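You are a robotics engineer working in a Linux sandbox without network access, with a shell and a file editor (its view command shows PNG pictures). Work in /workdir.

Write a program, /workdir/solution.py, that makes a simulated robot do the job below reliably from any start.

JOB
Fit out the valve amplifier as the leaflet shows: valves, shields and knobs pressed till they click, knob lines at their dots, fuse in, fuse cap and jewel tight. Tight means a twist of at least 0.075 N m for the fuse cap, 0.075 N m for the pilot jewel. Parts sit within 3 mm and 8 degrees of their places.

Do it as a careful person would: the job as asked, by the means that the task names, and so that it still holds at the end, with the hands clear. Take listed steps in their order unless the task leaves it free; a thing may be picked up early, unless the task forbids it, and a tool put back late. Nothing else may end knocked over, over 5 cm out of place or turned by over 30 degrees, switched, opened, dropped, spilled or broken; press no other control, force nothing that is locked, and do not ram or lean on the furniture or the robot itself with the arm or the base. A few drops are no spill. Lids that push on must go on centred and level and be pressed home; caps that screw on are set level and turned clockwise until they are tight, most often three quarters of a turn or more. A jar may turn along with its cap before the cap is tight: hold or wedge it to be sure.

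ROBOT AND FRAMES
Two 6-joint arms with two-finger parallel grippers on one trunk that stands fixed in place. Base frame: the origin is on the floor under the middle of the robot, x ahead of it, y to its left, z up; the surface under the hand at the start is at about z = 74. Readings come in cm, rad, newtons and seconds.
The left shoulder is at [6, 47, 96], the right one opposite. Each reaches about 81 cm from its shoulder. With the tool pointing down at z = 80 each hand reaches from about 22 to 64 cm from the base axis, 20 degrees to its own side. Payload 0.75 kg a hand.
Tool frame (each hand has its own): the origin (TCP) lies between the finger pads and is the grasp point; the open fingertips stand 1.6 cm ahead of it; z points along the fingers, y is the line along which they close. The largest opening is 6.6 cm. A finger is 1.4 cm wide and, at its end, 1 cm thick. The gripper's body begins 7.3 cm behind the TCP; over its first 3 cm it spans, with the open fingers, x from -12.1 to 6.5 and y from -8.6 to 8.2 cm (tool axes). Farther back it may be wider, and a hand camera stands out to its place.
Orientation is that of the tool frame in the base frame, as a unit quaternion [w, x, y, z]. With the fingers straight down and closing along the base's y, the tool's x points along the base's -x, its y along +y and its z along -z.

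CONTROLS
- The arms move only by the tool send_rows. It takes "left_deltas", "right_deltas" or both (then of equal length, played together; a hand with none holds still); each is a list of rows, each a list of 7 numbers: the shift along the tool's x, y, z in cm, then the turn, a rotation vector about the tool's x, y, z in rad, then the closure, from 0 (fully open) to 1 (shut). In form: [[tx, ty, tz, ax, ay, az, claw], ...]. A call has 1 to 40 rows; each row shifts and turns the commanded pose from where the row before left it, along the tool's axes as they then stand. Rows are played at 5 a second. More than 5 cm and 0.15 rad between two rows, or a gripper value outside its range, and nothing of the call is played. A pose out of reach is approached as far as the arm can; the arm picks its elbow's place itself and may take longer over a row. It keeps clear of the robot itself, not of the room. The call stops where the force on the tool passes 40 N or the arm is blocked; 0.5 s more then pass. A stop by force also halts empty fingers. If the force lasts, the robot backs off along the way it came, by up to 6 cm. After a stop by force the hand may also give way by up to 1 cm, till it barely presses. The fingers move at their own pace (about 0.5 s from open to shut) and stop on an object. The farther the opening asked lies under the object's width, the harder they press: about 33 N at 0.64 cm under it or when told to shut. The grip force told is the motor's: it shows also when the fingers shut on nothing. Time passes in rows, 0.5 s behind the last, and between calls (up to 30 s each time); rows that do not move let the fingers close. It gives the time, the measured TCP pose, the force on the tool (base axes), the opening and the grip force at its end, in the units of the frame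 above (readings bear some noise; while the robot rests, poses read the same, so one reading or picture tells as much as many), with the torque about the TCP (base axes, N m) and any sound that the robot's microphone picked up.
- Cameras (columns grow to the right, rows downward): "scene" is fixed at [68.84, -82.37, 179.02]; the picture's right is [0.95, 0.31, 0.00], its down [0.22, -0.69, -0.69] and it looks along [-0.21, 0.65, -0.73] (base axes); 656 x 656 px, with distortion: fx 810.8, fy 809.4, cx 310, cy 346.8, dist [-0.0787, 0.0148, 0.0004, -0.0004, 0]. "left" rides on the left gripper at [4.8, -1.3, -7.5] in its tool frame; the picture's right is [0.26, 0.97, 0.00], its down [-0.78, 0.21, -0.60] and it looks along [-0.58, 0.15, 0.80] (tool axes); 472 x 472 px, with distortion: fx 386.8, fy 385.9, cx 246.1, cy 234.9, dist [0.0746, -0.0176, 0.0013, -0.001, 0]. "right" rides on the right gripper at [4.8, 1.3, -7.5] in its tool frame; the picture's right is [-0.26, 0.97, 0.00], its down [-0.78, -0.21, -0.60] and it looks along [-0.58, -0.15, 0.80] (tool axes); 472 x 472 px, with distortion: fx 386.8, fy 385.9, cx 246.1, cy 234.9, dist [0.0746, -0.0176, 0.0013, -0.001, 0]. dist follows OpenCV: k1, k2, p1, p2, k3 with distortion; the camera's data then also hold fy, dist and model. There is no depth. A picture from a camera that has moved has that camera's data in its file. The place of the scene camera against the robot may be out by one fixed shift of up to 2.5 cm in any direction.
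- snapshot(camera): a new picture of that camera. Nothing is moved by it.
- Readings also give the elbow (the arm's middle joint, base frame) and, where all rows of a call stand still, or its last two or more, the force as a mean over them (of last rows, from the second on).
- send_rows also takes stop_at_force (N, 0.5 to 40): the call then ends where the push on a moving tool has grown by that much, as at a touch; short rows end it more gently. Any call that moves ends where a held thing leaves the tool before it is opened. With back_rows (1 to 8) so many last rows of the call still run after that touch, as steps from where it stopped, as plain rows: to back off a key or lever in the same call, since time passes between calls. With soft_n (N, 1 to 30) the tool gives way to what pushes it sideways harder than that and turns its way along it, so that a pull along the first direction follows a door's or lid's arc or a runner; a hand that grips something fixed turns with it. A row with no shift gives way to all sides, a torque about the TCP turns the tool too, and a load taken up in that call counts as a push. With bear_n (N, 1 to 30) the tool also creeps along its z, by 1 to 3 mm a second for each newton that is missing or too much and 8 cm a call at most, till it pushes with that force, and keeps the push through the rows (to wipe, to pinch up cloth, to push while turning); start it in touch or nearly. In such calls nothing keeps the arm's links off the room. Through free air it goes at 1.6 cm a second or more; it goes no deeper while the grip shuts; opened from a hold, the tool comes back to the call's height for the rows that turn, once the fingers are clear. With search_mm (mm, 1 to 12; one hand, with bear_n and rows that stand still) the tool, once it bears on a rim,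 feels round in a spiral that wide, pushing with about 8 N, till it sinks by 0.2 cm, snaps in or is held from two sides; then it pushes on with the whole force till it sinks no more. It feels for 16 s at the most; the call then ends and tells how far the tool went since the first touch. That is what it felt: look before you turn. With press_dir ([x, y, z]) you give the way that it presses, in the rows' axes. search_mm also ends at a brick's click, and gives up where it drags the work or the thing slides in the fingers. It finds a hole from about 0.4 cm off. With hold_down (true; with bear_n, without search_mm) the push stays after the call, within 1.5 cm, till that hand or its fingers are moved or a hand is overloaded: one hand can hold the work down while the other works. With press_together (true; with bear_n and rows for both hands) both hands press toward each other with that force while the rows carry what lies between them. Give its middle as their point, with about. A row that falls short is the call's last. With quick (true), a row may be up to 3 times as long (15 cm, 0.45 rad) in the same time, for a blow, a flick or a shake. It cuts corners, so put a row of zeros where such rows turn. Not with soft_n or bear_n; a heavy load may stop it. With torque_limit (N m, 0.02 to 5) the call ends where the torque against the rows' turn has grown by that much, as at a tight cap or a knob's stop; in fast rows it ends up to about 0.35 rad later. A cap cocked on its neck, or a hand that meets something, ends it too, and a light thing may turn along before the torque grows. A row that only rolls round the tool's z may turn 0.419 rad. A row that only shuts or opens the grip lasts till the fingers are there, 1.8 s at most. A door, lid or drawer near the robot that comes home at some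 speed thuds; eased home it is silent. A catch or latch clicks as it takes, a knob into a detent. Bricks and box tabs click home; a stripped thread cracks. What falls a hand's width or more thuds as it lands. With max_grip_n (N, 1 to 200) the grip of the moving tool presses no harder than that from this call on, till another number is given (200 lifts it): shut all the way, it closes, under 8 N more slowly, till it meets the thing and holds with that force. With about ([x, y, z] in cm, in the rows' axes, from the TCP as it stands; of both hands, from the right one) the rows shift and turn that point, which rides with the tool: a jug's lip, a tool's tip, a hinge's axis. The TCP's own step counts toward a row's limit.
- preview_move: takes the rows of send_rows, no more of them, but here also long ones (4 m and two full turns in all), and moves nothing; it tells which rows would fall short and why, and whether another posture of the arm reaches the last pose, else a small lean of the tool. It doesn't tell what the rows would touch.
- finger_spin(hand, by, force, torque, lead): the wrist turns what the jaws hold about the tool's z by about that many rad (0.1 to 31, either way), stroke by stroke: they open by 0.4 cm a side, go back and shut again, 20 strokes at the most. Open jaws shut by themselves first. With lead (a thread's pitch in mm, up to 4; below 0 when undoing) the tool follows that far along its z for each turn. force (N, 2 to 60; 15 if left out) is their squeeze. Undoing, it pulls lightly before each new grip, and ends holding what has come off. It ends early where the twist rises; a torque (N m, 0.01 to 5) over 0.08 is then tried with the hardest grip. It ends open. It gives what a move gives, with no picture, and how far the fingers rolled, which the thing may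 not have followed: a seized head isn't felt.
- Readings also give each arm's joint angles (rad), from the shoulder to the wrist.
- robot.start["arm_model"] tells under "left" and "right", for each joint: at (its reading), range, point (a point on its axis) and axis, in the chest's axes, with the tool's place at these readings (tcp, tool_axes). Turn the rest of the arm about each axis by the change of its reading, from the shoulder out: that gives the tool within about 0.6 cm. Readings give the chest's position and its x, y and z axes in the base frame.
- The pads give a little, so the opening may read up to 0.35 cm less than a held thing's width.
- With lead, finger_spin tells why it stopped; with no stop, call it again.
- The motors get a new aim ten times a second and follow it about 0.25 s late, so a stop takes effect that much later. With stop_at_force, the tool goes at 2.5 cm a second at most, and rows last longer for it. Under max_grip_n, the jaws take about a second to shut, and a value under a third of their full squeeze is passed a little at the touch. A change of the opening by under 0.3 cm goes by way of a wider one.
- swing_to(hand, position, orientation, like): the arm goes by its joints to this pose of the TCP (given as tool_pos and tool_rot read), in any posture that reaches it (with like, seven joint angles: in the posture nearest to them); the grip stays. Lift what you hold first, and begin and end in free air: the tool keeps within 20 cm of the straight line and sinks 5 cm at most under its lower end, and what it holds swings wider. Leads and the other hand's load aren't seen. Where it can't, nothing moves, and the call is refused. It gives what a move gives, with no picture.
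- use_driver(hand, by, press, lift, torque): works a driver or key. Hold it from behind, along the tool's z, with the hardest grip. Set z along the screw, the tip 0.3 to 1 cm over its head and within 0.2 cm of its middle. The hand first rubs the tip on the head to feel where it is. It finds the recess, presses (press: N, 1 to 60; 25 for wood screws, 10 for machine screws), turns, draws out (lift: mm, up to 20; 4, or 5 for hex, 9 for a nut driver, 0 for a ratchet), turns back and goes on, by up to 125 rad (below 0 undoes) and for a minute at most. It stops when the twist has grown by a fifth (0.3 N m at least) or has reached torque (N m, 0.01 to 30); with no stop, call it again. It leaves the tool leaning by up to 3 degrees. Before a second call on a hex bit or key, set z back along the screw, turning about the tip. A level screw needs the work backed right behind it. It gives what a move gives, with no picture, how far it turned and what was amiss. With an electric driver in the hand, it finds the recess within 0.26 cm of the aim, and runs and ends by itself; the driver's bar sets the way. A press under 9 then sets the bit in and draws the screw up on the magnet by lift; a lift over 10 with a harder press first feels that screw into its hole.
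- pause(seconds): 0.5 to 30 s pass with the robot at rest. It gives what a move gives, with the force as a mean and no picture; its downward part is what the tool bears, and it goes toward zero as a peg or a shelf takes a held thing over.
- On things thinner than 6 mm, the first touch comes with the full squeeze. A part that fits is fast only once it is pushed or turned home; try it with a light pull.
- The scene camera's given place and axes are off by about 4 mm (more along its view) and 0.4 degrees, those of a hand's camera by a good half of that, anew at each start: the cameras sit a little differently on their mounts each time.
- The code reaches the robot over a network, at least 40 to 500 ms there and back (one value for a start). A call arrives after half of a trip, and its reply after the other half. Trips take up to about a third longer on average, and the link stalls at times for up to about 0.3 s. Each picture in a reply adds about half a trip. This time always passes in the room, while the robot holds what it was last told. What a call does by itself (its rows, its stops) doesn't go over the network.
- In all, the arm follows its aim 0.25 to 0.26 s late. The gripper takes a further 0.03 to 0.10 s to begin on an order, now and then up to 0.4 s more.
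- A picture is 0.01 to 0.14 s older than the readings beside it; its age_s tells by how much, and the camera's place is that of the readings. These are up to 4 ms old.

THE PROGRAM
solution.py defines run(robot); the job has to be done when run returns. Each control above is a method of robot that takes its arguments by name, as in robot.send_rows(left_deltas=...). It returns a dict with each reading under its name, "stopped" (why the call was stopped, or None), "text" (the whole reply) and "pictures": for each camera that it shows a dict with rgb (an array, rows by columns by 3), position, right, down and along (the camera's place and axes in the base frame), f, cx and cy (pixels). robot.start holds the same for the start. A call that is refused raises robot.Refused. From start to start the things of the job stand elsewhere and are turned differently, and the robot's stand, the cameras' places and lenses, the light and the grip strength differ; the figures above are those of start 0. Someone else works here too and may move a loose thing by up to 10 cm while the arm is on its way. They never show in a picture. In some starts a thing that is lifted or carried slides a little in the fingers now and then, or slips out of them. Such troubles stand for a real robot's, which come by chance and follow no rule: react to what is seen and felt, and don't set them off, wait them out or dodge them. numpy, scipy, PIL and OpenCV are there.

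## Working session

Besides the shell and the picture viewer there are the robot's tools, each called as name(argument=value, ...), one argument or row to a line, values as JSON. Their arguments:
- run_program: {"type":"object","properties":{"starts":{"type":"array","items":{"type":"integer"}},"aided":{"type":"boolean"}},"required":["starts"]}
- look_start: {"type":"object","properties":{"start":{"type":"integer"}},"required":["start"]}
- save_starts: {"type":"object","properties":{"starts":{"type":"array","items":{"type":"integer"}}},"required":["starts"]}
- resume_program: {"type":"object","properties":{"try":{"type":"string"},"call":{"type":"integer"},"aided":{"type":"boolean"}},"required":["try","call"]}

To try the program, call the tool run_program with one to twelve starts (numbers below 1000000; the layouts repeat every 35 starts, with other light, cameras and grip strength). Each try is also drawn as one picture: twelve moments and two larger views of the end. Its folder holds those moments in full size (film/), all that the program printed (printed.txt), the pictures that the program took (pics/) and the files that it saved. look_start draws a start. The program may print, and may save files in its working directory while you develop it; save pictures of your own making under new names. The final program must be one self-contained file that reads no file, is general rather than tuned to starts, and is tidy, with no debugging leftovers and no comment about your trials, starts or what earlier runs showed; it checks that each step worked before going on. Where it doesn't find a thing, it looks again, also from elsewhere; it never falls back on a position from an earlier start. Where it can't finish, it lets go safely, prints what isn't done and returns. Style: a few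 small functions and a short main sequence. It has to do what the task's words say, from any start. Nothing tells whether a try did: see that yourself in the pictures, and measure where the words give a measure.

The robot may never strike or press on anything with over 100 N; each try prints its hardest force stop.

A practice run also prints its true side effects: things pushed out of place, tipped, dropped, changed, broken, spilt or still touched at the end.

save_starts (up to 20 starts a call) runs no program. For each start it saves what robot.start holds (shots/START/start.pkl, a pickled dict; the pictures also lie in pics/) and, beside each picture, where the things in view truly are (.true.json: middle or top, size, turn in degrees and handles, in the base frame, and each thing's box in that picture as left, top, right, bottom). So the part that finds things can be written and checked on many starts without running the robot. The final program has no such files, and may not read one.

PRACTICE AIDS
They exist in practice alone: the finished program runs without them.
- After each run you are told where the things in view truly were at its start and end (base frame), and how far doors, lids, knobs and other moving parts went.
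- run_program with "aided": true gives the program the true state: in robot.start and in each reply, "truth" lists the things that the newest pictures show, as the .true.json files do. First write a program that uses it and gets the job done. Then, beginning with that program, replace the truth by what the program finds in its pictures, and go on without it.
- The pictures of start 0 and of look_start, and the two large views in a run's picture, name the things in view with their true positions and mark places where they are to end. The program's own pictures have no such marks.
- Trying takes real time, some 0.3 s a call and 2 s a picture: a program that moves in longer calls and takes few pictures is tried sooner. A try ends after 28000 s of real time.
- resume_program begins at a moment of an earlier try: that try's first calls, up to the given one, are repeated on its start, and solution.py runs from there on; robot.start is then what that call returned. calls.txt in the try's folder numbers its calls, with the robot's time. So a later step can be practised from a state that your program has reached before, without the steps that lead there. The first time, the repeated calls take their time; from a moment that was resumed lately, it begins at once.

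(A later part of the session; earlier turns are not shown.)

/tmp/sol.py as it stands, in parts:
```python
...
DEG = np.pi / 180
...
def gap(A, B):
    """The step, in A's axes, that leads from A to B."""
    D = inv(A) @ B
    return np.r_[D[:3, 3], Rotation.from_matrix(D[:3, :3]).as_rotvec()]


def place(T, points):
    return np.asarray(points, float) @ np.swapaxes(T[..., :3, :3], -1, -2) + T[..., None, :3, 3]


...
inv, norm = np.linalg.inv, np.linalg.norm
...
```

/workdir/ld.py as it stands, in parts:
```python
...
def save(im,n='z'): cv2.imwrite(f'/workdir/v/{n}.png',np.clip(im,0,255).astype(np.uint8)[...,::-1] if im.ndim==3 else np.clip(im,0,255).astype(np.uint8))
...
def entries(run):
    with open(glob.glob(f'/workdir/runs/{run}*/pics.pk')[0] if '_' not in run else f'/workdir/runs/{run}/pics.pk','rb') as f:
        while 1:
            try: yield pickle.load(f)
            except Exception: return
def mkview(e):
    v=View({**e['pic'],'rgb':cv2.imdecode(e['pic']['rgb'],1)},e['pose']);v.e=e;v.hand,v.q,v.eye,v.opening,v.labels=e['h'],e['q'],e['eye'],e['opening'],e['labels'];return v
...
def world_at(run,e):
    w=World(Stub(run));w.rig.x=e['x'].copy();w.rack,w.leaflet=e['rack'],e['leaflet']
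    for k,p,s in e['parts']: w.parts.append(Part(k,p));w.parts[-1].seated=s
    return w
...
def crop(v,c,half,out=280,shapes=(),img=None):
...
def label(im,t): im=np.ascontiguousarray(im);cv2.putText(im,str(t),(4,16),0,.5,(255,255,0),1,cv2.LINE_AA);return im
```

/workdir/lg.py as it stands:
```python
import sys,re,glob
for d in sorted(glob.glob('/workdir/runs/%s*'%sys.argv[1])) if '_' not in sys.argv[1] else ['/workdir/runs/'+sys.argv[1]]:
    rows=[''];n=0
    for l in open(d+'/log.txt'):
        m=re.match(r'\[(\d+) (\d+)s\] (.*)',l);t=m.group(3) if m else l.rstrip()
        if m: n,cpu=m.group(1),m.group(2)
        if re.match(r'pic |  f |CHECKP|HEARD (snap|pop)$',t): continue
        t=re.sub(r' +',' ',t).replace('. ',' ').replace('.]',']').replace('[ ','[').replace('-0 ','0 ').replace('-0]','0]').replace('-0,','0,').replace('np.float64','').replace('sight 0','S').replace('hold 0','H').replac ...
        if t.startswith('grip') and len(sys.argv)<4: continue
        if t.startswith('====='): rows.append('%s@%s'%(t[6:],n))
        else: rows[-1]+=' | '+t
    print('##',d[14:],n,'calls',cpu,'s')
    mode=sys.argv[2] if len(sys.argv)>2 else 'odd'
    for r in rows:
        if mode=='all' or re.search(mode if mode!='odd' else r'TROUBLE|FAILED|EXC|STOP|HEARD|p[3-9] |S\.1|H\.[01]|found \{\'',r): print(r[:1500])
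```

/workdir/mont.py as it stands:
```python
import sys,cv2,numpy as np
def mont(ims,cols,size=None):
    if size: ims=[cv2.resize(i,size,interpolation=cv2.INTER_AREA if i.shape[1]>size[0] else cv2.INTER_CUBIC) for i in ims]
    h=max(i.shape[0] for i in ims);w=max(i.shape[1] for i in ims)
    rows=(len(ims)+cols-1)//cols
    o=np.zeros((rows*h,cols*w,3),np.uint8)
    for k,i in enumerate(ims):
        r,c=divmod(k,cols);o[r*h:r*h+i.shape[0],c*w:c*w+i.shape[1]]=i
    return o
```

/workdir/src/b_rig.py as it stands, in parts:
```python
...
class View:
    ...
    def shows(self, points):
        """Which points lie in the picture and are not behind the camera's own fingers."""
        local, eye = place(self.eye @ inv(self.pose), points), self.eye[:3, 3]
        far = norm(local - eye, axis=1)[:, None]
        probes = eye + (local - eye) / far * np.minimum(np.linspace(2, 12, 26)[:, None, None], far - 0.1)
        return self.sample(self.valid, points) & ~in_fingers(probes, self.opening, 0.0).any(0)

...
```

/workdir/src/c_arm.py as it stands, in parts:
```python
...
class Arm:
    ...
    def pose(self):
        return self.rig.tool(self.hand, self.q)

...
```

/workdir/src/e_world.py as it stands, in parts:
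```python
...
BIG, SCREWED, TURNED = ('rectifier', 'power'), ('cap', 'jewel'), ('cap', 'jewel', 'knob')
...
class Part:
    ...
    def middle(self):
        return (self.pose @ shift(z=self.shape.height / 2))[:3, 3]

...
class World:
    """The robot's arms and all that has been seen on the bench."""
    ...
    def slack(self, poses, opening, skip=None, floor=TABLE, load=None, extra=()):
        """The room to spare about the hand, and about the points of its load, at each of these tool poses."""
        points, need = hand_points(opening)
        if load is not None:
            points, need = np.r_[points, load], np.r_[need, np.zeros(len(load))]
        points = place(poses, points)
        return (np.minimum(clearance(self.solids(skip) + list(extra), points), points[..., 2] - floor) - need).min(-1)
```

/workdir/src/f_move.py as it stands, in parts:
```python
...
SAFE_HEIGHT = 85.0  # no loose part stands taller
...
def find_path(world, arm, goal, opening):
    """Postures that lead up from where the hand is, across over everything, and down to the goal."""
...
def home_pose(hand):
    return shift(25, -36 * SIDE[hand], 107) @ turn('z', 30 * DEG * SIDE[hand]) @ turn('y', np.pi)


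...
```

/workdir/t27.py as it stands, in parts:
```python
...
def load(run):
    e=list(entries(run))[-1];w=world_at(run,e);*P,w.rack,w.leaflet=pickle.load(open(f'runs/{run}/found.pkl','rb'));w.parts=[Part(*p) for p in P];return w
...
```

View /workdir/start0/pics/000_scene.png

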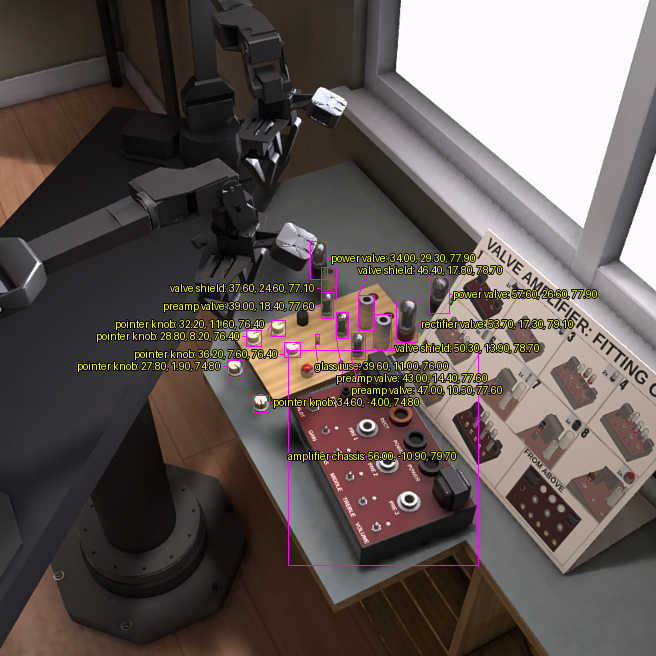

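```bash
cd /workdir && cat mock.py ld.py t34.py; ls shots/7 shots/7/pics; cat shots/7/pics/*scene*.true.json | head -c 3000; ls runs/032_start0
```

```text
"""Kinematic stand-in for the robot: catches crashes before a real run."""
import pickle,sys,os,numpy as np
os.makedirs('/tmp/mock',exist_ok=True);src=open('/workdir/solution.py').read();os.chdir('/tmp/mock');os.system('rm -f pics.pk')
G={};exec(compile(src,'solution.py','exec'),G);globals().update({k:v for k,v in G.items() if k[0]!='_'})
import glob,json
class Mock:
    class Refused(Exception): pass
    def __init__(s,n):
        s.start=pickle.load(open(f'/workdir/shots/{n}/start.pkl','rb'));s.T={h:read_pose(s.start,h) for h in SIDE};s.o={h:6.6 for h in SIDE}
        s.start['truth']=sum([json.load(open(f))['things'] for f in glob.glob(f'/workdir/shots/{n}/pics/*.true.json')],[])
        s.m={h:inv(s.T[h])@camera_pose(s.start['pictures'][h]) for h in SIDE};s.n=0
    def reply(s):
        r=dict(s.start,stopped=None)
        for h in SIDE: r[h+'_tool_pos']=s.T[h][:3,3];r[h+'_tool_rot']=np.roll(Rotation.from_matrix(s.T[h][:3,:3]).as_quat(),1);r[h+'_opening']=s.o[h]
        return r
    def send_rows(s,**k):
        w=G['W'].world;out={};T0=dict(s.T)
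        for h in SIDE:
            for r in k.get(h+'_deltas',[]):
                assert norm(r[:3])<=5 and norm(r[3:6])<=.15,r
                s.T[h]=s.T[h]@step(r[:6]);s.o[h]=6.6*(1-r[6]);a=w.arms[h]
                if r[6]==1:
                    p=a.part or min((p for p in w.parts if p.pose is not None),key=lambda p:norm(p.middle-s.T[h][:3,3]));s.o[h]=p.shape.thickness-.1
        f=sys._getframe()
        while f and f.f_code.co_name!='lower': f=f.f_back
        if f and f.f_locals['miss'][2]<.5 and f.f_locals['firm']>3: out['heard']='snap'
        if f and f.f_locals['miss'][2]<0.1: s.T=T0
        if k.get('torque_limit'):
            s.n+=1
            if s.n%8>4: out['stopped']='the torque'
        return dict(s.reply(),**out)
    def snapshot(s,camera):
        C=s.T[camera]@s.m[camera];return dict(s.reply(),pictures={camera:dict(s.start['pictures'][camera],position=C[:3,3],right=C[:3,0],down=C[:3,1],along=C[:3,2])})
if __name__=='__main__':
    run=glob.glob(f'/workdir/runs/02[23]_start{sys.argv[1]}')[0];m=Mock(int(sys.argv[1]));ch=[t for t in m.start['truth'] if 'chassis' in t['name']][0]
    *P,rack,leaf=pickle.load(open(run+'/found.pkl','rb'))
    G['find_board']=lambda *a:(1,np.r_[ch['centre'][:2],ch['yaw']*DEG]);G['Rig'].learn=lambda s,v,*a:setattr(v,'labels',9) or 9
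    def ff(w,v): w.rack,w.leaflet=rack,leaf
    def fp(w,*a):
        if not w.parts: w.parts=[G['Part'](*p) for p in P]
        for p in w.parts: p.score=1
    G['find_furniture'],G['find_parts']=ff,fp;G['fit']=lambda s,pose,*a,**k:(pose,.6);G['paint']=lambda *a:0;G['knob_line']=lambda *a:(np.random.choice([0,0,1.5]),1)
    tc=G['thread_caught'];G['thread_caught']=lambda *a:tc(*a) or True
    G['Arm'].LAG*=0;G['Arm'].LAG_PLAY*=0
    G['run'](m);print(open('log.txt').read())
import glob,pickle,sys,time,os
for f in sorted(glob.glob('/workdir/src/[a-y]_*.py')): exec(compile(open(f).read(),f,'exec'))
np.set_printoptions(linewidth=200,suppress=True,precision=2)
from mont import mont
def LOG(*a): print(*a)
def save(im,n='z'): cv2.imwrite(f'/workdir/v/{n}.png',np.clip(im,0,255).astype(np.uint8)[...,::-1] if im.ndim==3 else np.clip(im,0,255).astype(np.uint8))
KIND={'rectifier valve':'rectifier','power valve':'power','preamp valve':'preamp','valve shield':'shield','glass fuse':'fuse','fuse cap':'cap','pilot jewel':'jewel','pointer knob':'knob'}
def entries(run):
    with open(glob.glob(f'/workdir/runs/{run}*/pics.pk')[0] if '_' not in run else f'/workdir/runs/{run}/pics.pk','rb') as f:
        while 1:
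            try: yield pickle.load(f)
            except Exception: return
def mkview(e):
    v=View({**e['pic'],'rgb':cv2.imdecode(e['pic']['rgb'],1)},e['pose']);v.e=e;v.hand,v.q,v.eye,v.opening,v.labels=e['h'],e['q'],e['eye'],e['opening'],e['labels'];return v
class Stub:
    def __init__(s,run): s.start=pickle.load(open(f'/workdir/runs/{run}/start.pkl','rb'))
def world_at(run,e):
    w=World(Stub(run));w.rig.x=e['x'].copy();w.rack,w.leaflet=e['rack'],e['leaflet']
    for k,p,s in e['parts']: w.parts.append(Part(k,p));w.parts[-1].seated=s
    return w
def draw(v,shapes,k=1,solids=None):
    im=cv2.resize(v.rgb,None,fx=k,fy=k,interpolation=cv2.INTER_CUBIC)
    for s,p,*c in shapes:
        P=s.edges(p,v.pose[:3,3])[0];ok=v.shows(P) if solids is None else in_sight(v,P,solids)
        for u,o in zip((v.pixels(P)+.5)*k-.5,ok):
            if abs(u).max()<3000: cv2.circle(im,(int(u[0]*16),int(u[1]*16)),12,(c[0] if c else (0,255,0)) if o else (0,90,255),-1,cv2.LINE_AA,4)
    return im
def crop(v,c,half,out=280,shapes=(),img=None):
    uv=v.pixels(np.array([c]))[0];r=half*v.lens[0,0]/norm(v.pose[:3,3]-c);k=out/2/r
    im=cv2.warpAffine(np.float32(v.rgb if img is None else img),np.array([[k,0,out/2-k*uv[0]],[0,k,out/2-k*uv[1]]]),(out,out),flags=cv2.INTER_CUBIC)
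    im=np.clip(im*(240/max(30,np.percentile(im,99.5))),0,255).astype(np.uint8)
    if im.ndim==2: im=np.dstack([im]*3)
    for s,p,*col in shapes:
        P=s.edges(p,v.pose[:3,3])[0]
        for u,o in zip((v.pixels(P)-uv)*k+out/2,v.shows(P)):
            if abs(u).max()<3000: cv2.circle(im,(int(u[0]*16),int(u[1]*16)),14,(col[0] if col else (0,255,0)) if o else (0,90,255),-1,cv2.LINE_AA,4)
    return im
def label(im,t): im=np.ascontiguousarray(im);cv2.putText(im,str(t),(4,16),0,.5,(255,255,0),1,cv2.LINE_AA);return im
from ld import *
def survey_of(run):
    ck=f'runs/{run}/s.ck';E=list(entries(run));w=World(Stub(run))
    n=int([l for l in open(f'runs/{run}/log.txt') if 'found' in l or 'CHECKP' in l][0][1:].split()[0]) if os.path.exists(ck) else 999
    E=[e for e in E if e['n']<=n];w.rig.x=E[-1]['x'].copy();V=[mkview(e) for e in E if e['labels'] or e['n']>E[9]['n']]
    T={}
    for e in E:
        for t in e['truth'] or []: T[t['name'],tuple(np.round(t['centre']))]=t
    for t in pickle.load(open(f'runs/{run}/start.pkl','rb'))['truth']: T[t['name'],tuple(np.round(t['centre']))]=t
    T=list(T.values());ch=[t for t in T if 'chassis' in t['name']][0];G=w.rig.chassis()@inv(shift(*ch['centre'])@turn('z',ch['yaw']*DEG))
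    return w,V,[(KIND[t['name']],place(G,[t['centre']])[0],t.get('tilt',0)) for t in T if t['name'] in KIND]
def judge(w,true):
    o=[]
    for p in w.parts:
        k,c,t=min(true,key=lambda q:norm(q[1]-p.middle));d=norm(c-p.middle);ok=k==p.kind and d<1 and abs(np.cos(t*DEG)-p.pose[2,2])<.3
        if not ok and not(p.kind in('cap','jewel') and d>1) or p.score<.27 or p.shape.height>7: o.append('%s%s %.2f%s%s'%(p.kind[:3],{1:'',0:'L',-1:'I'}[round(p.pose[2,2])],p.score,'(%.2f)'%p.look[1] if p.shape.height>7 else '','' if ok else '?' if p.kind in('cap','jewel') and d>1 else ' WRONG%s'%place(inv(w.rack),p.middle[None])[0].round(1)))
    F=sorted([(round(s,2),p.kind[:3],round(p.pose[2,2])) for s,p in w.scored if min(norm((q.middle-p.middle)[:2])-q.lying*q.shape.height/2 for q in w.parts)>2])[::-1][:2]
    return '%s %s FALSE %s'%(dict(missing(w)),', '.join(o),str(F).replace('np.float64',''))
if __name__=='__main__':
    for run in sorted(sum([glob.glob('runs/'+p) for p in sys.argv[2:]],[]))[int(sys.argv[1])::2]:
        run=run[5:]
        if not os.path.exists(f'runs/{run}/pics.pk'): continue
        w,V,true=survey_of(run);find_furniture(w,V);t=time.time();S=bench(w,.33);w.scored=[];find_parts(w,V,S[S[:,2]<PLATE]);print(run,'%.0fs'%(time.time()-t),judge(w,true),flush=True)
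        pickle.dump([(p.kind,p.pose) for p in w.parts]+[w.rack,w.leaflet],open(f'runs/{run}/found.pkl','wb'))
shots/7:
pics
start.pkl

shots/7/pics:
000_left.json
000_left.png
000_left.true.json
000_right.json
000_right.png
000_right.true.json
000_scene.json
000_scene.png
000_scene.true.json
{"time_s": 0.0, "things": [{"name": "amplifier chassis", "centre": [58.9, -20.7, 79.7], "size": [28.0, 18.0, 11.4], "yaw": -44.0, "tilt": 0, "foot_top_z": [74.0, 85.4], "box": [235, 316, 403, 532]}, {"name": "glass fuse", "centre": [46.7, 4.0, 76.0], "size": [0.6, 0.6, 3.2], "yaw": -45.0, "tilt": 0, "foot_top_z": [74.4, 77.6], "box": [318, 292, 322, 302]}, {"name": "rectifier valve", "centre": [70.1, 14.3, 75.5], "size": [3.2, 3.2, 9.3], "yaw": 119.0, "tilt": 91, "foot_top_z": [73.6, 77.5], "box": [434, 300, 472, 321]}, {"name": "power valve", "centre": [48.4, 25.3, 77.9], "size": [3.2, 3.2, 7.9], "yaw": 79.0, "tilt": 0, "foot_top_z": [74.0, 81.9], "box": [370, 209, 388, 245]}, {"name": "power valve", "centre": [56.9, 14.1, 78.4], "size": [3.2, 3.2, 7.9], "yaw": -45.0, "tilt": 0, "foot_top_z": [74.5, 82.4], "box": [385, 256, 405, 290]}, {"name": "preamp valve", "centre": [40.0, 20.4, 76.7], "size": [2.1, 2.1, 5.5], "yaw": 155.0, "tilt": 0, "foot_top_z": [74.0, 79.5], "box": [324, 220, 335, 244]}, {"name": "valve shield", "centre": [49.5, 14.7, 78.7], "size": [2.7, 2.7, 6.2], "yaw": -45.0, "tilt": 0, "foot_top_z": [75.6, 81.8], "box": [352, 241, 368, 275]}, {"name": "preamp valve", "centre": [50.1, 7.4, 77.6], "size": [2.1, 2.1, 5.5], "yaw": -45.0, "tilt": 0, "foot_top_z": [74.9, 80.4], "box": [339, 274, 351, 299]}, {"name": "valve shield", "centre": [53.5, 10.7, 78.7], "size": [2.7, 2.7, 6.2], "yaw": -45.0, "tilt": 0, "foot_top_z": [75.6, 81.8], "box": [362, 261, 379, 295]}, {"name":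 "preamp valve", "centre": [54.0, 3.4, 77.6], "size": [2.1, 2.1, 5.5], "yaw": -45.0, "tilt": 0, "foot_top_z": [74.9, 80.4], "box": [349, 297, 361, 322]}, {"name": "valve shield", "centre": [57.4, 6.8, 78.7], "size": [2.7, 2.7, 6.2], "yaw": -45.0, "tilt": 0, "foot_top_z": [75.6, 81.8], "box": [372, 282, 391, 317]}, {"name": "pointer knob", "centre": [32.7, 6.7, 74.8], "size": [2.2, 2.2, 1.7], "yaw": -84.0, "tilt": 0, "foot_top_z": [74.0, 75.7], "box": [256, 263, 270, 277]}, {"name": "pointer knob", "centre": [34.4, -3.8, 74.8], "size": [2.2, 2.2, 1.7], "yaw": 28.0, "tilt": 0, "foot_top_z": [74.0, 75.7], "box": [233, 299, 247, 315]}, {"name": "pointer knob", "centre": [37.2, -7.6, 74.8], "size": [2.2, 2.2, 1.7], "yaw": 148.0, "tilt": 0, "foot_top_z": [74.0, 75.7], "box": [235, 319, 249, 335]}, {"name": "pointer knob", "centre": [34.7, 13.8, 74.8], "size": [2.2, 2.2, 1.7], "yaw": 39.0, "tilt": 0, "foot_top_z": [74.0, 75.7], "box": [284, 244, 297, 258]}, {"name": "pointer knob", "centre": [43.3, 0.6, 76.4], "size": [2.2, 2.2, 1.7], "yaw": -45.0, "tilt": 0, "foot_top_z": [75.6, 77.3], "box": [287, 296, 301, 311]}]}calls.txt
film
film.png
found.pkl
log.txt
pics
pics.pk
printed.txt
s.ck
s0.ck
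solution.py
start.pkl
truth.pkl
```

```bash
cd /workdir && export OMP_NUM_THREADS=1 && cat > t40.py <<'E'
from ld import *
import json
class S:
    def __init__(s,n): s.start=pickle.load(open(f'shots/{n}/start.pkl','rb'))
def things(n):
    T={}
    for f in glob.glob(f'shots/{n}/pics/*.true.json'):
        for t in json.load(open(f))['things']: T[t['name'],tuple(t['centre'])]=t
    return list(T.values())
if __name__=='__main__':
  for n in range(35):
    w=World(S(n));T=things(n);ch=[t for t in T if 'chassis' in t['name']][0];fu=[t for t in T if 'fuse' in t['name']]
    o=[]
    for h,a in w.arms.items():
        s=w.slack(a.pose[None],6.6,None,SAFE_HEIGHT)[0]
        try: find_path(w,a,home_pose(h),6.6);ok=''
        except Trouble: ok='FAIL'
        o+=[a.pose[:3,3].round(),round(float(s),1),ok]
    print(n,*o,ch['centre'][:2],ch['yaw'],[(t['centre'],t['yaw']) for t in fu],len(T))
E
python t40.py
```

```text
0 [ 31.  17. 106.] 2.1  [ 34.  -8. 101.] 2.1  [56.0, -10.9] -50.0 [([39.6, 11.0, 76.0], -45.0)] 16
1 [35.  7. 98.] 2.1  [ 36. -22. 103.] 2.1  [56.4, -23.4] -48.0 [([39.6, -3.1, 76.0], -45.0)] 16
2 [ 34.   9. 100.] 2.1  [ 30. -18. 109.] 2.1  [59.4, -26.3] -46.0 [([43.1, -6.6, 76.0], -45.0)] 16
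3 [ 40.  35. 111.] -3.1 FAIL [35. -7. 98.] 2.1  [56.3, -4.1] -46.0 [([39.6, 18.1, 76.0], -45.0)] 16
4 [38. 18. 98.] 2.1  [ 33. -13. 101.] 2.1  [62.6, -18.5] -51.0 [([42.7, 7.9, 76.7], -45.0)] 16
5 [ 33.  14. 102.] 2.1  [ 39. -15.  98.] 2.1  [61.0, -13.7] -47.0 [([43.1, 7.5, 76.0], -45.0)] 16
6 [ 33.  14. 102.] 2.1  [ 34. -11. 101.] 2.1  [64.1, -15.1] -47.0 [([46.7, 4.0, 76.0], -45.0)] 16
7 [ 34.  11. 103.] 2.1  [ 31. -18. 111.] 2.1  [58.9, -20.7] -44.0 [([46.7, 4.0, 76.0], -45.0)] 16
8 [34. 11. 98.] 2.1  [ 32. -16. 104.] 2.1  [59.4, -21.9] -44.0 [([43.1, 0.4, 76.0], -45.0)] 16
9 [ 30.  19. 109.] 2.1  [ 34. -11.  98.] 2.1  [63.7, -8.4] -46.0 [([46.7, 11.0, 76.0], -45.0)] 16
10 [ 37.  19. 102.] 2.1  [ 33. -12.  98.] 2.1  [55.0, -11.1] -53.0 [([39.6, 11.0, 76.0], -45.0)] 16
11 [ 34.  24. 110.] 2.1  [ 34.  -9. 104.] 2.1  [64.5, -8.5] -43.0 [([46.7, 11.0, 76.0], -45.0)] 16
12 [ 32.  15. 100.] 2.1  [ 32. -16. 106.] 2.1  [62.7, -16.1] -43.0 [([46.7, 4.0, 76.0], -45.0)] 16
13 [ 32.  15. 102.] 2.1  [ 33. -13. 105.] 2.1  [55.3, -18.2] -45.0 [([39.6, 4.0, 76.0], -45.0)] 16
14 [34. 10. 98.] 2.1  [ 31. -17. 105.] 2.1  [58.1, -23.1] -48.0 [([39.6, -3.1, 76.0], -45.0)] 16
15 [ 34.  24. 110.] 2.1  [ 34. -10.  98.] 2.1  [54.7, -11.8] -39.0 [([39.6, 11.0, 76.0], -45.0)] 16
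16 [ 31.  18. 108.] 2.1  [ 26. -12. 110.] 2.1  [58.4, -14.1] -49.0 [([43.1, 7.5, 76.0], -45.0)] 16
17 [ 33.  13. 104.] 2.1  [ 27. -11. 106.] 2.1  [58.3, -13.1] -45.0 [([43.1, 7.5, 76.0], -45.0)] 16
18 [38. 17. 98.] 2.1  [ 32. -15. 101.] 2.1  [61.8, -19.0] -50.0 [([46.7, 4.0, 76.0], -45.0)] 16
19 [ 33.  14. 106.] 2.1  [ 34. -11. 104.] 2.1  [53.2, -19.0] -49.0 [([39.6, 4.0, 76.0], -45.0)] 16
20 [35.  7. 98.] 2.1  [ 39. -29. 104.] 2.1  [59.7, -26.3] -45.0 [([46.7, -3.1, 76.0], -45.0)] 16
21 [ 29.  20. 110.] 2.1  [ 35.  -7. 100.] 2.1  [62.2, -11.0] -55.0 [([43.1, 7.5, 76.0], -45.0)] 16
22 [ 31.  16. 105.] 2.1  [ 28.  -8. 106.] 2.1  [58.9, -14.0] -45.0 [([43.1, 7.5, 76.0], -45.0)] 16
23 [ 36.  22. 104.] 2.1  [ 28.  -5. 107.] 2.1  [57.1, -9.4] -40.0 [([39.6, 11.0, 76.0], -45.0)] 16
24 [ 27.  11. 107.] 2.1  [ 32. -16. 109.] 2.1  [66.9, -13.8] -40.0 [([46.7, 4.0, 76.0], -45.0)] 16
25 [ 32.  15. 106.] 2.1  [ 31. -17. 106.] 2.1  [63.9, -15.3] -45.0 [([46.7, 4.0, 76.0], -45.0)] 16
26 [ 27.  10. 107.] 2.1  [ 34. -11. 101.] 2.1  [66.2, -15.1] -57.0 [([46.7, 4.0, 76.0], -45.0)] 16
27 [ 33.  13. 104.] 2.1  [ 33. -14. 106.] 2.1  [57.8, -21.7] -43.0 [([43.1, 0.4, 76.0], -45.0)] 16
28 [ 33.  12. 105.] 2.1  [ 32. -15. 106.] 2.1  [63.0, -16.6] -50.0 [([46.7, 4.0, 76.0], -45.0)] 16
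29 [ 35.  24. 107.] 2.1  [ 35.  -7. 101.] 2.1  [61.5, -12.8] -44.0 [([46.7, 11.0, 76.0], -45.0)] 16
30 [ 33.  14. 106.] 2.1  [ 27. -11. 107.] 2.1  [57.9, -16.3] -46.0 [([39.6, 4.0, 76.0], -45.0)] 16
31 [38. 17. 98.] 2.1  [ 27. -10. 106.] 2.1  [63.8, -10.8] -44.0 [([43.1, 7.5, 76.0], -45.0)] 16
32 [ 31.  17. 111.] 2.1  [34. -8. 98.] 2.1  [54.2, -12.8] -45.0 [([39.6, 11.0, 76.0], -45.0)] 16
33 [33. 13. 98.] 2.1  [ 31. -18. 107.] 2.1  [55.9, -18.6] -44.0 [([39.6, 4.0, 76.0], -45.0)] 16
34 [ 37.  19. 102.] 2.1  [ 35.  -7. 103.] 2.1  [58.2, -9.3] -47.0 [([39.6, 11.0, 76.0], -45.0)] 16
```

```bash
cd /workdir && export OMP_NUM_THREADS=1 && cat > t41a.py <<'E'
from t40 import *
for f in sorted(glob.glob('runs/0[23][23]_*/found.pkl')):
    n=int(f.split('start')[1].split('/')[0]);*P,rack,leaf=pickle.load(open(f,'rb'));T=things(n)
    for k,p in P:
        part=Part(k,p)
        if part.lying:
            t=min(T,key=lambda t:norm(part.middle-t['centre']));print(n,k,round(np.arctan2(p[1,2],p[0,2])/DEG),t['name'],t['yaw'],t['tilt'],round(norm(part.middle-t['centre']),1))
    fu=[t for t in T if 'fuse' in t['name']][0]
    print(n,'rack-fuse',place(inv(rack),[fu['centre']])[0].round(1),round(np.arctan2(rack[1,0],rack[0,0])/DEG),'leaf',(inv(rack)@leaf)[:2,3].round(1),round(gap(rack,leaf)[5]/DEG),[(k,place(inv(rack),[Part(k,p).middle])[0].round(1),round(p[2,2])) for k,p in P if k in SCREWED])
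E
python t41a.py; python - <<'E'
import json,glob,collections
for n in range(35):
    T={}
    for f in glob.glob(f'/workdir/shots/{n}/pics/*.true.json'):
        for t in json.load(open(f))['things']: T[t['name'],tuple(t['centre'])]=t
    print(n,[(t['name'].split()[0][:4] if 'knob' not in t['name'] else 'knob',t['centre'][:2],t['yaw'],t['tilt']) for t in T.values() if t['tilt']>10])
E
```

```text
1 knob -154 pointer knob 122.0 87 0.4
1 rack-fuse [-0.2 -3.1  0.4] -45 leaf [18.7 11.2] -3 [('cap', array([-10.7,  -1.4,  -0.7]), 1), ('jewel', array([ 5.8, -7.8,  1.1]), 1)]
11 rack-fuse [ 0.3 -1.8  0.4] -45 leaf [18.2  8.7] -1 [('cap', array([-5.6, -2.1,  1.1]), 1), ('jewel', array([ 5.6, -6.9,  1.1]), 1)]
14 knob -134 pointer knob -35.0 87 0.5
14 knob -165 pointer knob 106.0 90 0.6
14 rectifier 44 rectifier valve -53.0 91 0.7
14 rack-fuse [-0.8 -2.5  0.4] -46 leaf [19.  10.1] 0 [('cap', array([-12.5,   0.1,  -0.5]), 1), ('jewel', array([ 5.6, -7.2,  1.1]), 1)]
16 power 89 power valve 1.0 91 0.6
16 rectifier 16 rectifier valve 106.0 91 0.7
16 rack-fuse [-0.6 -2.2  0.4] -45 leaf [20.8 12.4] -1 [('cap', array([-5.6, -2. ,  1.1]), 1), ('jewel', array([ 5.6, -6.8,  1.1]), 1)]
20 power 44 power valve -50.0 92 0.7
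20 power 43 power valve 120.0 92 0.5
20 rack-fuse [ 0.3 -2.9  0.4] -44 leaf [18.8  6.5] 5 [('cap', array([-13. ,  -1.4,  -0.5]), 1), ('jewel', array([ 5.7, -7.4,  1.1]), 1)]
23 power 57 power valve 147.0 92 0.2
23 knob -126 pointer knob 142.0 90 0.3
23 rack-fuse [-0.2 -2.2  0.4] -45 leaf [17.7  7.8] 1 [('cap', array([-5.6, -2.1,  1.2]), 1), ('jewel', array([ 5.5, -6.8,  1.2]), 1)]
27 power 43 power valve -49.0 92 0.9
27 knob -131 pointer knob -42.0 87 0.5
27 rack-fuse [-0.5 -2.1  0.4] -46 leaf [15.4  7.9] 3 [('cap', array([-12.1,   1.1,  -0.4]), 1), ('jewel', array([ 5.7, -6.9,  1.1]), 1)]
34 power 136 power valve 43.0 92 1.0
34 knob -142 pointer knob -53.0 90 0.4
34 rack-fuse [ 0.8 -2.6  0.4] -44 leaf [17.2  9.7] 1 [('cap', array([-5.5, -2.5,  1.1]), 1), ('jewel', array([ 5.6, -7.4,  1.2]), 1)]
4 power 43 power valve -35.0 92 0.2
4 rack-fuse [-5.6 -2.5  1.1] -45 leaf [20.9 11.7] -7 [('cap', array([-5.5, -2.9,  1.1]), 1), ('jewel', array([ 5.5, -7.6,  1.3]), 1)]
7 rectifier 37 rectifier valve 119.0 91 0.3
7 rack-fuse [ 0.1 -2.7  0.4] -45 leaf [18.  10.3] -1 [('cap', array([-5.5, -2.6,  1.1]), 1), ('jewel', array([ 5.7, -7.3,  1.1]), 1)]
0 rack-fuse [-0.5 -3.5  0.4] -45 leaf [14.1  6. ] 3 [('cap', array([-5.7, -2.8,  1.2]), 1), ('jewel', array([ 5.5, -7.6,  1.1]), 1)]
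1 knob -153 pointer knob 122.0 87 0.3
1 rack-fuse [-0.1 -2.6  0.4] -45 leaf [18.8 11.4] -3 [('cap', array([-10.8,  -0.9,  -0.5]), 1), ('jewel', array([ 5.8, -7.3,  1. ]), 1)]
2 rack-fuse [ 0.2 -2.2  0.4] -45 leaf [21.4 10.9] -6 [('cap', array([-5.5, -2.8,  1.3]), 1), ('jewel', array([ 5.7, -7.6,  1.1]), 1)]
34 power 136 power valve 43.0 92 1.0
34 knob -139 pointer knob -53.0 90 0.6
34 rack-fuse [ 0.7 -2.6  0.4] -44 leaf [15.9 10.2] 1 [('cap', array([-5.6, -2.5,  1.1]), 1), ('jewel', array([ 5.5, -7.3,  1.1]), 1)]
0 []
1 [('knob', [26.4, -9.4], 122.0, 87)]
2 []
3 []
4 [('powe', [59.2, 25.2], -35.0, 92)]
5 [('rect', [65.6, 19.3], -41.0, 92)]
6 []
7 [('rect', [70.1, 14.3], 119.0, 91)]
8 []
9 []
10 [('rect', [61.7, 23.2], -41.0, 91)]
11 [('knob', [32.9, 2.8], -22.0, 180)]
12 [('rect', [67.6, 16.6], -50.0, 91)]
13 []
14 [('rect', [61.3, 9.0], -53.0, 91), ('knob', [23.5, -8.2], 106.0, 90), ('knob', [31.1, -14.8], -35.0, 87), ('knob', [41.0, -19.2], -92.0, 180)]
15 [('rect', [62.7, 11.4], 46.0, 88)]
16 [('rect', [67.2, 17.4], 106.0, 91), ('powe', [49.2, 31.8], 1.0, 91)]
17 [('powe', [62.9, 21.2], 142.0, 92), ('knob', [29.2, 7.6], -138.0, 87)]
18 []
19 [('powe', [44.9, 28.6], 8.0, 91)]
20 [('powe', [58.4, 18.5], 120.0, 92), ('powe', [64.7, 12.5], -50.0, 92), ('knob', [38.1, -18.4], -3.0, 180)]
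21 [('knob', [29.7, 1.0], 147.0, 87)]
22 []
23 [('powe', [49.6, 34.8], 147.0, 92), ('knob', [26.8, 3.2], 142.0, 90)]
24 []
25 [('knob', [40.1, -12.6], 88.0, 180)]
26 []
27 [('powe', [58.6, 19.4], -49.0, 92), ('knob', [30.8, -5.8], -42.0, 87), ('knob', [31.9, -12.8], -50.0, 180)]
28 [('knob', [29.4, 4.0], -73.0, 180)]
29 [('powe', [61.1, 29.7], -46.0, 92)]
30 []
31 [('rect', [66.9, 19.1], 113.0, 91), ('powe', [59.3, 24.5], 131.0, 92)]
32 [('knob', [33.8, -4.3], 128.0, 88)]
33 [('knob', [23.7, 2.2], 117.0, 87)]
34 [('powe', [38.5, 31.5], 43.0, 92), ('knob', [29.0, 0.0], -53.0, 90)]
```

```bash
cd /workdir && grep -h -A0 "twists" runs/032_*/log.txt runs/031_*/log.txt | cut -c1-600; cat runs/032_start1/printed.txt | head -30; tail -5 runs/032_start1/calls.txt | cut -c1-400
```

```text
[657 71s] twists 60:-4/17/9 60:7/7/2 60:13/14/11 60:6/-1/3 61:5/6/2 61:0/-3/1 60:4/0/1 60:10/-6/1 60:5/17/8 61:10/3/3 60:12/-1/3 60:24/2/0 61:6/14/1 60:-6/4/4 60:-3/0/0 60:3/8/8 59:29/8/15 59:41/22/19 59:38/13/16 59:31/21/19 59:55/18/18 59:30/17/16 59:34/14/15
--
[988 70s] twists 60:0/-2/2 60:3/1/6 60:5/22/10 60:0/7/7 60:5/15/9 60:-3/-7/3 60:-1/-3/3 60:11/8/3 60:3/3/5 60:7/8/4 60:9/23/10 60:-2/-4/3 60:23/9/9 59:0/3/5 60:7/19/11 60:-3/10/0 59:37/22/18 59:29/19/19 59:25/0/12 59:42/6/9 59:51/28/19 59:24/27/15 59:26/7/8
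--
[1163 74s] twists 59:6/-2/3 59:15/13/8 59:3/7/5 59:4/2/3 60:4/-2/0 60:0/7/5 59:9/-2/3 58:11/14/14 60:6/2/0 60:3/0/0 59:6/5/5 59:0/4/5 59:0/0/1 60:5/1/3 59:14/10/8 60:-1/0/0 59:22/14/14 26:-11/-6/-6X 60:10/7/10 60:4/6/11 60:-6/0/3 59:9/2/3 60:4/2/4
--
[1775 94s] twists 12:-3/-1/-6 snappopsnap
--
[1838 97s] twists 40:0/4/-2 snappop
--
[960 89s] twists 59:8/9/9 60:-1/10/7 60:0/3/0 60:22/-1/-2 59:12/11/8 60:0/2/0 59:10/11/10 60:1/2/6 59:3/1/2 60:-1/3/1 60:-4/10/9 59:17/7/8 59:-1/10/11 59:3/12/16 60:29/2/4 59:-3/17/17 58:36/31/28 59:37/27/26 58:65/20/24 59:44/25/27 58:28/27/26 58:54/17/24 59:57/33/28
--
[1133 93s] twists 59:0/12/8 59:7/11/8 59:0/12/8 60:0/4/0 59:10/7/6 59:-2/7/0 59:8/2/0 60:0/1/2 59:8/12/8 59:4/4/0 60:5/4/0 59:6/5/0 59:2/11/8 59:7/5/2 60:12/0/-2 59:-3/0/-1 59:22/14/8 59:27/17/16 59:20/13/9 58:30/18/18 59:31/23/18 59:21/17/10 59:28/18/15
--
[1326 119s] twists 59 60 60 60 60 60 60 60 60 60 60 60 60 60 60 60 59 3! 59 58 59 17! 58 58 58 59 59 58 58 59 59 59 58 58 59 59 5! 58 59 59
--
[1370 120s] twists 4! 6! 59 10! 11! 9!
--
[1639 123s] twists 59 59 60 59 59 59 59 59 60 60 60 60 59 59 2! 59 59 58 58 59 59 59 58 58 58 59 58 59 59 59 59 58 58 59 58 58 58 58 58 59
the cap is no longer where it was; trying again
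the fingers missed the jewel; trying again
the fingers missed the jewel; trying again
the fingers missed the jewel; trying again
849 1412.1 s send_rows
850 1413.1 s send_rows
851 1415.5 s send_rows
852 1418.8 s send_rows
853 1418.9 s snapshot
```

```bash
cd /workdir && python lg.py 032 'knob|cap|jewel' | cut -c1-900
```

```text
## 032_start0 164 calls 101 s
0 rectifier@51 | searched {} [('knob', (0.25), 'e1,1,1 t0/0'), ('rectifier', (0.22),)] | TROUBLE no way to take the rectifier to its seat | FAILED
## 032_start1 853 calls 75 s
10 cap@449 | 4.3 r30/1.2 | sight -0.10 [1 1 0] | TROUBLE the cap is no longer where it was | searched {} [('knob', (0.33), 'e2,2,0 t90/87'), ('cap', (0.44),)] | 5.5 r38/1.2 | S.41 [-1 0 -1] | H.41 [-1 1 -1] | p0 0,2,7  | p1 -1,0,8  | p2 1,0,4  | pull 0.03 | twists 60:-4/17/9 60:7/7/2 60:13/14/11 60:6/-1/3 61:5/6/2 61:0/-3/1 60:4/0/1 60:10/-6/1 60:5/17/8 61:10/3/3 60:12/-1/3 60:24/2/0 61:6/14/1 60:-6/4/4 60:-3/0/0 60:3/8/8 59:29/8/15 59:41/22/19 59:38/13/16 59:31/21/19 59:55/18/18 59:30/17/16 59:34/14/15
11 jewel@659 | 4.0 r0/0.9 | S.32 [0 2 0] | H.31 [0 -1 0] | p0 1,1,3  | pull 0.02 | STOP stopped in row 13 (right hand): the held thing left the tool | STOP stopped in row 14 (right hand): the held thing left the tool | STOP stopped in row 14 (right hand): the held thing left the tool | STOP stopped in row 10 (right hand): the held thing left the tool | STOP stopped in row 8 (right hand): the held thing left the tool | STOP stopped in row 2 (right hand): the held thing left the tool | TROUBLE the fingers missed the jewel | TROUBLE the fingers missed the jewel | STOP stopped in row 2 (right hand): the held thing left the tool | TROUBLE the fingers missed the jewel | FAILED | END
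## 032_start2 2259 calls 107 s
10 cap@666 | 3.9 r22/1.2 | S.44 [2 1 -1] | H.28 [0 1 -1] | p0 1,1,9  | p1 0,1,9  | p2 0,1,9  | p3 1,1,9  | p4 0,1,9  | p5 1,1,9  | p6 0,1,9  | p7 1,1,9  | H.31 [0 0 0] | p8 0,0,9  | p9 0,0,9  | p10 1,0,9  | p11 0,0,9  | p12 -1,0,9  | p13 0,0,9  | p14 0,0,9  | p15 -1,-1,9  | H.36 [2 -1 -1] | p16 -1,-1,5  | pull 0.05 | twists 60:0/-2/2 60:3/1/6 60:5/22/10 60:0/7/7 60:5/15/9 60:-3/-7/3 60:-1/-3/3 60:11/8/3 60:3/3/5 60:7/8/4 60:9/23/10 60:-2/-4/3 60:23/9/9 59:0/3/5 60:7/19/11 60:-3/10/0 59:37/22/18 59:29/19/19 59:25/0/12 59:42/6/9 59:51/28/19 59:24/27/15 59:26/7/8
11 jewel@990 | 3.7 r0/0.9 | S.28 [2 2 0] | H.32 [1 -2 0] | p0 0,1,2  | pull 0.06 | STOP stopped in row 9 (right hand): the held thing left the tool | twists 59:6/-2/3 59:15/13/8 59:3/7/5 59:4/2/3 60:4/-2/0 60:0/7/5 59:9/-2/3 58:11/14/14 60:6/2/0 60:3/0/0 59:6/5/5 59:0/4/5 59:0/0/1 60:5/1/3 59:14/10/8 60:-1/0/0 59:22/14/14 26:-11/-6/-6X 60:10/7/10 60:4/6/11 60:-6/0/3 59:9/2/3 60:4/2/4
12 knob@1165 | 3.2 r0/1.1 | S.41 [2 1 -1] e3,1,0 t0/0 | H.19 [4 -2 0] e2,1,-4 t0/90 | line 57.0 0.01 | H.17 [0 0 0] e1,0,-4 t0/90 | p0 0,1,7  | H.14 [0 0 0] e2,-1,-4 t1/90 | p1 1,1,7  | p2 1,0,7  | p3 0,-1,7  | p4 1,1,7  | H.16 [0 -3 1] e2,-2,-6 t1/90 | p5 -1,1,4  | H.18 [0 0 0] e2,-2,-6 t1/90 | p6 -1,0,5  | H.17 [0 0 0] e2,-2,-6 t0/90 | p7 0,0,4  | H.15 [0 -3 0] e3,-2,-9 t1/90 | p8 0,-2,2  | H.14 [0 0 0] e3,-2,-9 t0/90 | p9 -1,-1,2  | H.16 [0 1 0] e2,-2,-8 t1/90 | p10 1,-1,3  | H.15 [1 1 0] e4,-3,-7 t1/90 | p11 -7,-1,-1  | H.15 [0 -2 0] e3,-4,-9 t0/90 | p12 -7,-1,-4  | H.15 [0 -2 0] e2,-3,-11 t0/90 | p13 0,1,-1  | H.17 [0 -1 0] e2,-4,-12 t0/90 | p14 -6,-1,-5  | H.15 [0 -1 0] e3,-4,-11 t0/90 | p15 0,1,-1  | H.15 [0 2 0] e2,-4,-10 t0/89 | p16 -9,-2,-11  | H.14 [0 -1 0] e3,-5,-11 t0/89 | p17 -6,-2,-6  | H.15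 [0 -1 0] e3,-4,-12 t0/89 | p18 -7,0,-6  | H.18 [0 0 0] e3,-4,-12 t0/89 | p19 -6,0,
13 knob@1780 | 3.4 r0/1.1 | S.38 [1 0 1] e2,1,1 t0/0 | H.35 [-1 0 0] e0,0,1 t0/0 | line 114.0 1.55 | H.40 [0 -1 0] e0,0,0 t1/0 | p0 0,0,0 snap | dot 41 1.59 9 true 42 | twists 40:0/4/-2 snappop | dot 1 1.00 9 true 1
14 knob@1843 | 3.4 r0/1.1 | S.19 [4 -2 -1] e5,1,-2 t0/90 | H.13 [-1 0 0] e4,1,-4 t0/90 | line 14.0 0.01 | H.15 [1 -1 1] e4,-1,-4 t0/90 | p0 -3,-4,3  | H.15 [0 1 0] e5,-1,-3 t0/90 | p1 1,1,8  | p2 1,1,8  | p3 1,1,8  | p4 1,1,8  | p5 -4,-5,3  | H.15 [0 -1 -1] e5,-1,-4 t2/90 | p6 -3,-5,2  | H.15 [0 1 0] e5,-2,-4 t0/90 | p7 1,1,8  | H.13 [0 1 -1] e4,-2,-2 t1/90 | p8 -3,-5,5  | H.14 [0 -1 0] e4,-2,-3 t0/90 | p9 1,1,8  | p10 1,1,8  | p11 -3,-6,3  | H.16 [1 -1 0] e5,-2,-4 t0/90 | p12 -6,-6,-5  | H.13 [-1 1 -1] e4,-2,-3 t1/90 | p13 -4,-5,4  | H.14 [0 1 1] e4,-2,-2 t1/90 | p14 -2,-1,8  | p15 -1,0,9  | H.15 [0 0 0] e4,-2,-2 t1/90 | p16 1,0,9  | p17 0,0,9  | p18 -4,-5,5  | H.16 [0 1 0] e3,-1,-1 t0/89 | p19 -1,-1,9  | p20 1,0,10  | p21 -1,-2,9  | p22 -2,2,10  | p23 -2,0,9  | TROUBLE the knob did not go in | TROUBLE the hand finds no room at the knob | TROUBLE the hand finds no room at the knob | FAI
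## 032_start3 0 calls 1 s
## 032_start34 1185 calls 103 s
9 fuse@717 | 4.8 l22/2.6 | S.27 [2 -2 0] e5,-1,1 t0/0 | TROUBLE the fingers missed the fuse | searched {} [('knob', (0.3), 'e1,0,1 t90/90'), ('fuse', (0.59), 'e0,-1,1 t0/0')] | 4.8 l22/2.6 | S.37 [0 0 0] e0,-1,0 t0/0 | H.53 [-1 1 0] e0,0,2 t0/1 | p0 0,0,-2 
10 cap@772 | 5.0 r38/1.2 | S.51 [-1 -3 2] | H.46 [1 -1 2] | p0 1,1,9  | p1 -1,1,9  | p2 1,1,10  | p3 -1,-1,6  | pull -0.03 | twists 59:8/9/9 60:-1/10/7 60:0/3/0 60:22/-1/-2 59:12/11/8 60:0/2/0 59:10/11/10 60:1/2/6 59:3/1/2 60:-1/3/1 60:-4/10/9 59:17/7/8 59:-1/10/11 59:3/12/16 60:29/2/4 59:-3/17/17 58:36/31/28 59:37/27/26 58:65/20/24 59:44/25/27 58:28/27/26 58:54/17/24 59:57/33/28
11 jewel@962 | 4.9 r15/0.9 | S.32 [-1 -2 0] | H.28 [2 -1 0] | p0 1,1,3  | pull 0.00 | twists 59:0/12/8 59:7/11/8 59:0/12/8 60:0/4/0 59:10/7/6 59:-2/7/0 59:8/2/0 60:0/1/2 59:8/12/8 59:4/4/0 60:5/4/0 59:6/5/0 59:2/11/8 59:7/5/2 60:12/0/-2 59:-3/0/-1 59:22/14/8 59:27/17/16 59:20/13/9 58:30/18/18 59:31/23/18 59:21/17/10 59:28/18/15
12 knob@1135 | TROUBLE no way to take the knob to its seat | FAILED
13 knob@1137 | 12.7 r-90/1.1L>r-45/1.1 | S.26 [0 0 -1] e2,1,0 t90/90 | H.29 [1 0 0] e0,0,-1 t90/90 | 9.0 r-45/1.1 | 9.0 r-45/1.1 | S.37 [0 0 1] e1,1,1 t90/87 | H.16 [0 1 1] e-1,-1,12 t1/4 | line -66.0 0.46 | TROUBLE the hand finds no room at the knob | TROUBLE the hand finds no room at the knob | TROUBLE the hand finds no room at the knob | FAILED | END
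```

```bash
cd /workdir && export OMP_NUM_THREADS=1 && cat > t42.py <<'E'
from ld import *
ims=[]
for run in ('032_start2','032_start34','032_start1'):
    E=[e for e in entries(run)]
    k=0
    for e in E[::-1]:
        w=world_at(run,e);P=[p for p in w.parts if p.kind=='jewel' and p.seated]
        if not P: break
        v=mkview(e)
        if v.shows(P[0].middle[None])[0] and e['labels']>3 and k<4:
            ims.append(label(crop(v,P[0].middle,3.5,240,[(P[0].shape,P[0].pose)]),'%s %d'%(run[9:],e['n'])));k+=1
print(len(ims))
while len(ims)%4: ims.append(ims[0]*0)
save(np.vstack([np.hstack(ims[i:i+4]) for i in range(0,len(ims),4)]))
E
python t42.py; cat runs/032_start2/printed.txt | head
```

```text
6
the knob did not go in; trying again
the knob did not go in; trying again
the hand finds no room at the knob; trying again
the hand finds no room at the knob; trying again
```

View /workdir/v/z.png

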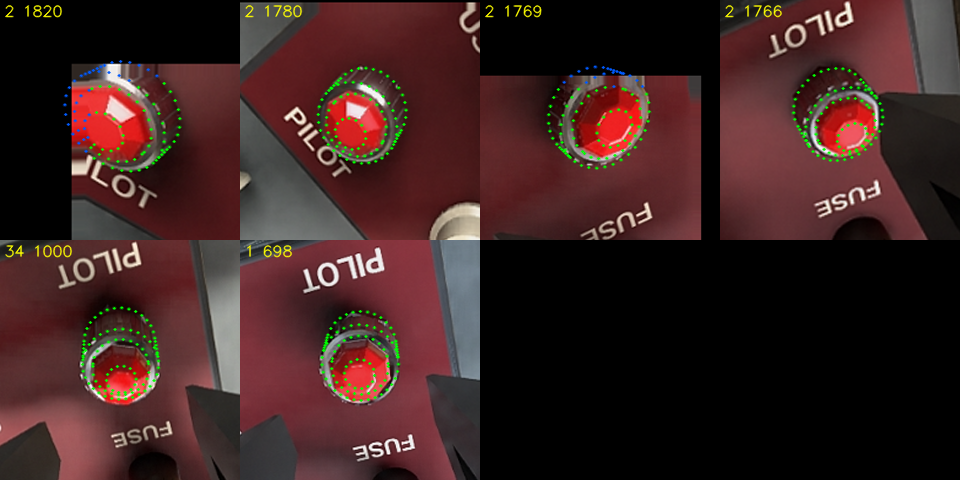

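```bash
cd /workdir && export OMP_NUM_THREADS=1 && cat > t43.py <<'E'
from ld import *
run='032_start2';ims=[]
E=list(entries(run));prev=None
for e in E:
    ks=[(tuple(t['centre']),t['tilt']) for t in e['truth'] or [] if 'knob' in t['name']]
    if e['n'] in range(1160,1185) or e['n'] in range(1775,1792) or e['n'] in range(1840,1858): print(e['n'],ks);ims.append(label(mkview(e).rgb[::1,::1].copy(),e['n']))
ims=[cv2.resize(i,(330,330),interpolation=cv2.INTER_AREA) for i in ims]
while len(ims)%4: ims.append(ims[0]*0)
save(np.vstack([np.hstack(ims[i:i+4]) for i in range(0,len(ims),4)]))
print([(t['centre'],t['tilt']) for t in pickle.load(open(f'runs/{run}/start.pkl','rb'))['truth'] if 'knob' in t['name']])
E
python t43.py; grep -n "torque_limit" runs/031_start1/solution.py; grep -h "pic " runs/032_start34/log.txt | awk -F'] ' '{print $4}' | awk '{printf "%s ",$1}'
```

```text
1171 [((32.5, -9.3, 76.4), 0), ((34.7, -18.7, 74.8), 0), ((37.8, -21.4, 74.8), 0), ((30.1, -1.9, 74.8), 0), ((39.9, -9.9, 76.4), 0)]
1182 [((32.5, -9.3, 76.4), 0), ((34.7, -18.7, 74.8), 0), ((37.8, -21.4, 74.8), 0), ((51.2, -25.9, 83.8), 90), ((39.9, -9.9, 76.4), 0)]
1780 [((32.5, -9.3, 76.4), 0), ((34.7, -18.7, 74.8), 0), ((37.8, -21.4, 74.8), 0), ((40.1, -27.8, 75.0), 90), ((50.9, -25.9, 80.7), 0)]
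1785 [((32.5, -9.3, 76.4), 0), ((34.7, -18.7, 74.8), 0), ((37.8, -21.4, 74.8), 0), ((40.1, -27.8, 75.0), 90), ((50.9, -25.9, 80.7), 0)]
1843 [((32.5, -9.3, 76.4), 0), ((54.0, -29.1, 80.6), 0), ((37.8, -21.4, 74.8), 0), ((40.1, -27.8, 75.0), 90), ((50.9, -25.9, 80.7), 0)]
1848 [((32.5, -9.3, 76.4), 0), ((54.0, -29.1, 80.6), 0), ((37.8, -21.4, 74.8), 0), ((40.1, -27.8, 75.0), 90), ((50.9, -25.9, 80.7), 0)]
[([32.4, -9.5, 76.4], 0), ([34.7, -18.7, 74.8], 0), ([37.8, -21.4, 74.8], 0), ([30.1, -1.9, 74.8], 0), ([39.7, -10.0, 76.4], 0)]
1289:        stops = 0 if twist(arm, axis, tool, -STROKE, torque_limit=0.12) else stops + 1
0 15 16 10 12 18 13 9 13 12 0 0 4 11 0 0 0 0 0 0 0 4 2 2 0 3 0 4 0 0 2 5 0 0 0 0 0 3 0 0 0 0 0 0 0 0 0 5 0 0 0 0 0 0 6 0 0 0 3 0 0 3 0 2 5 0 0 0 4 
```

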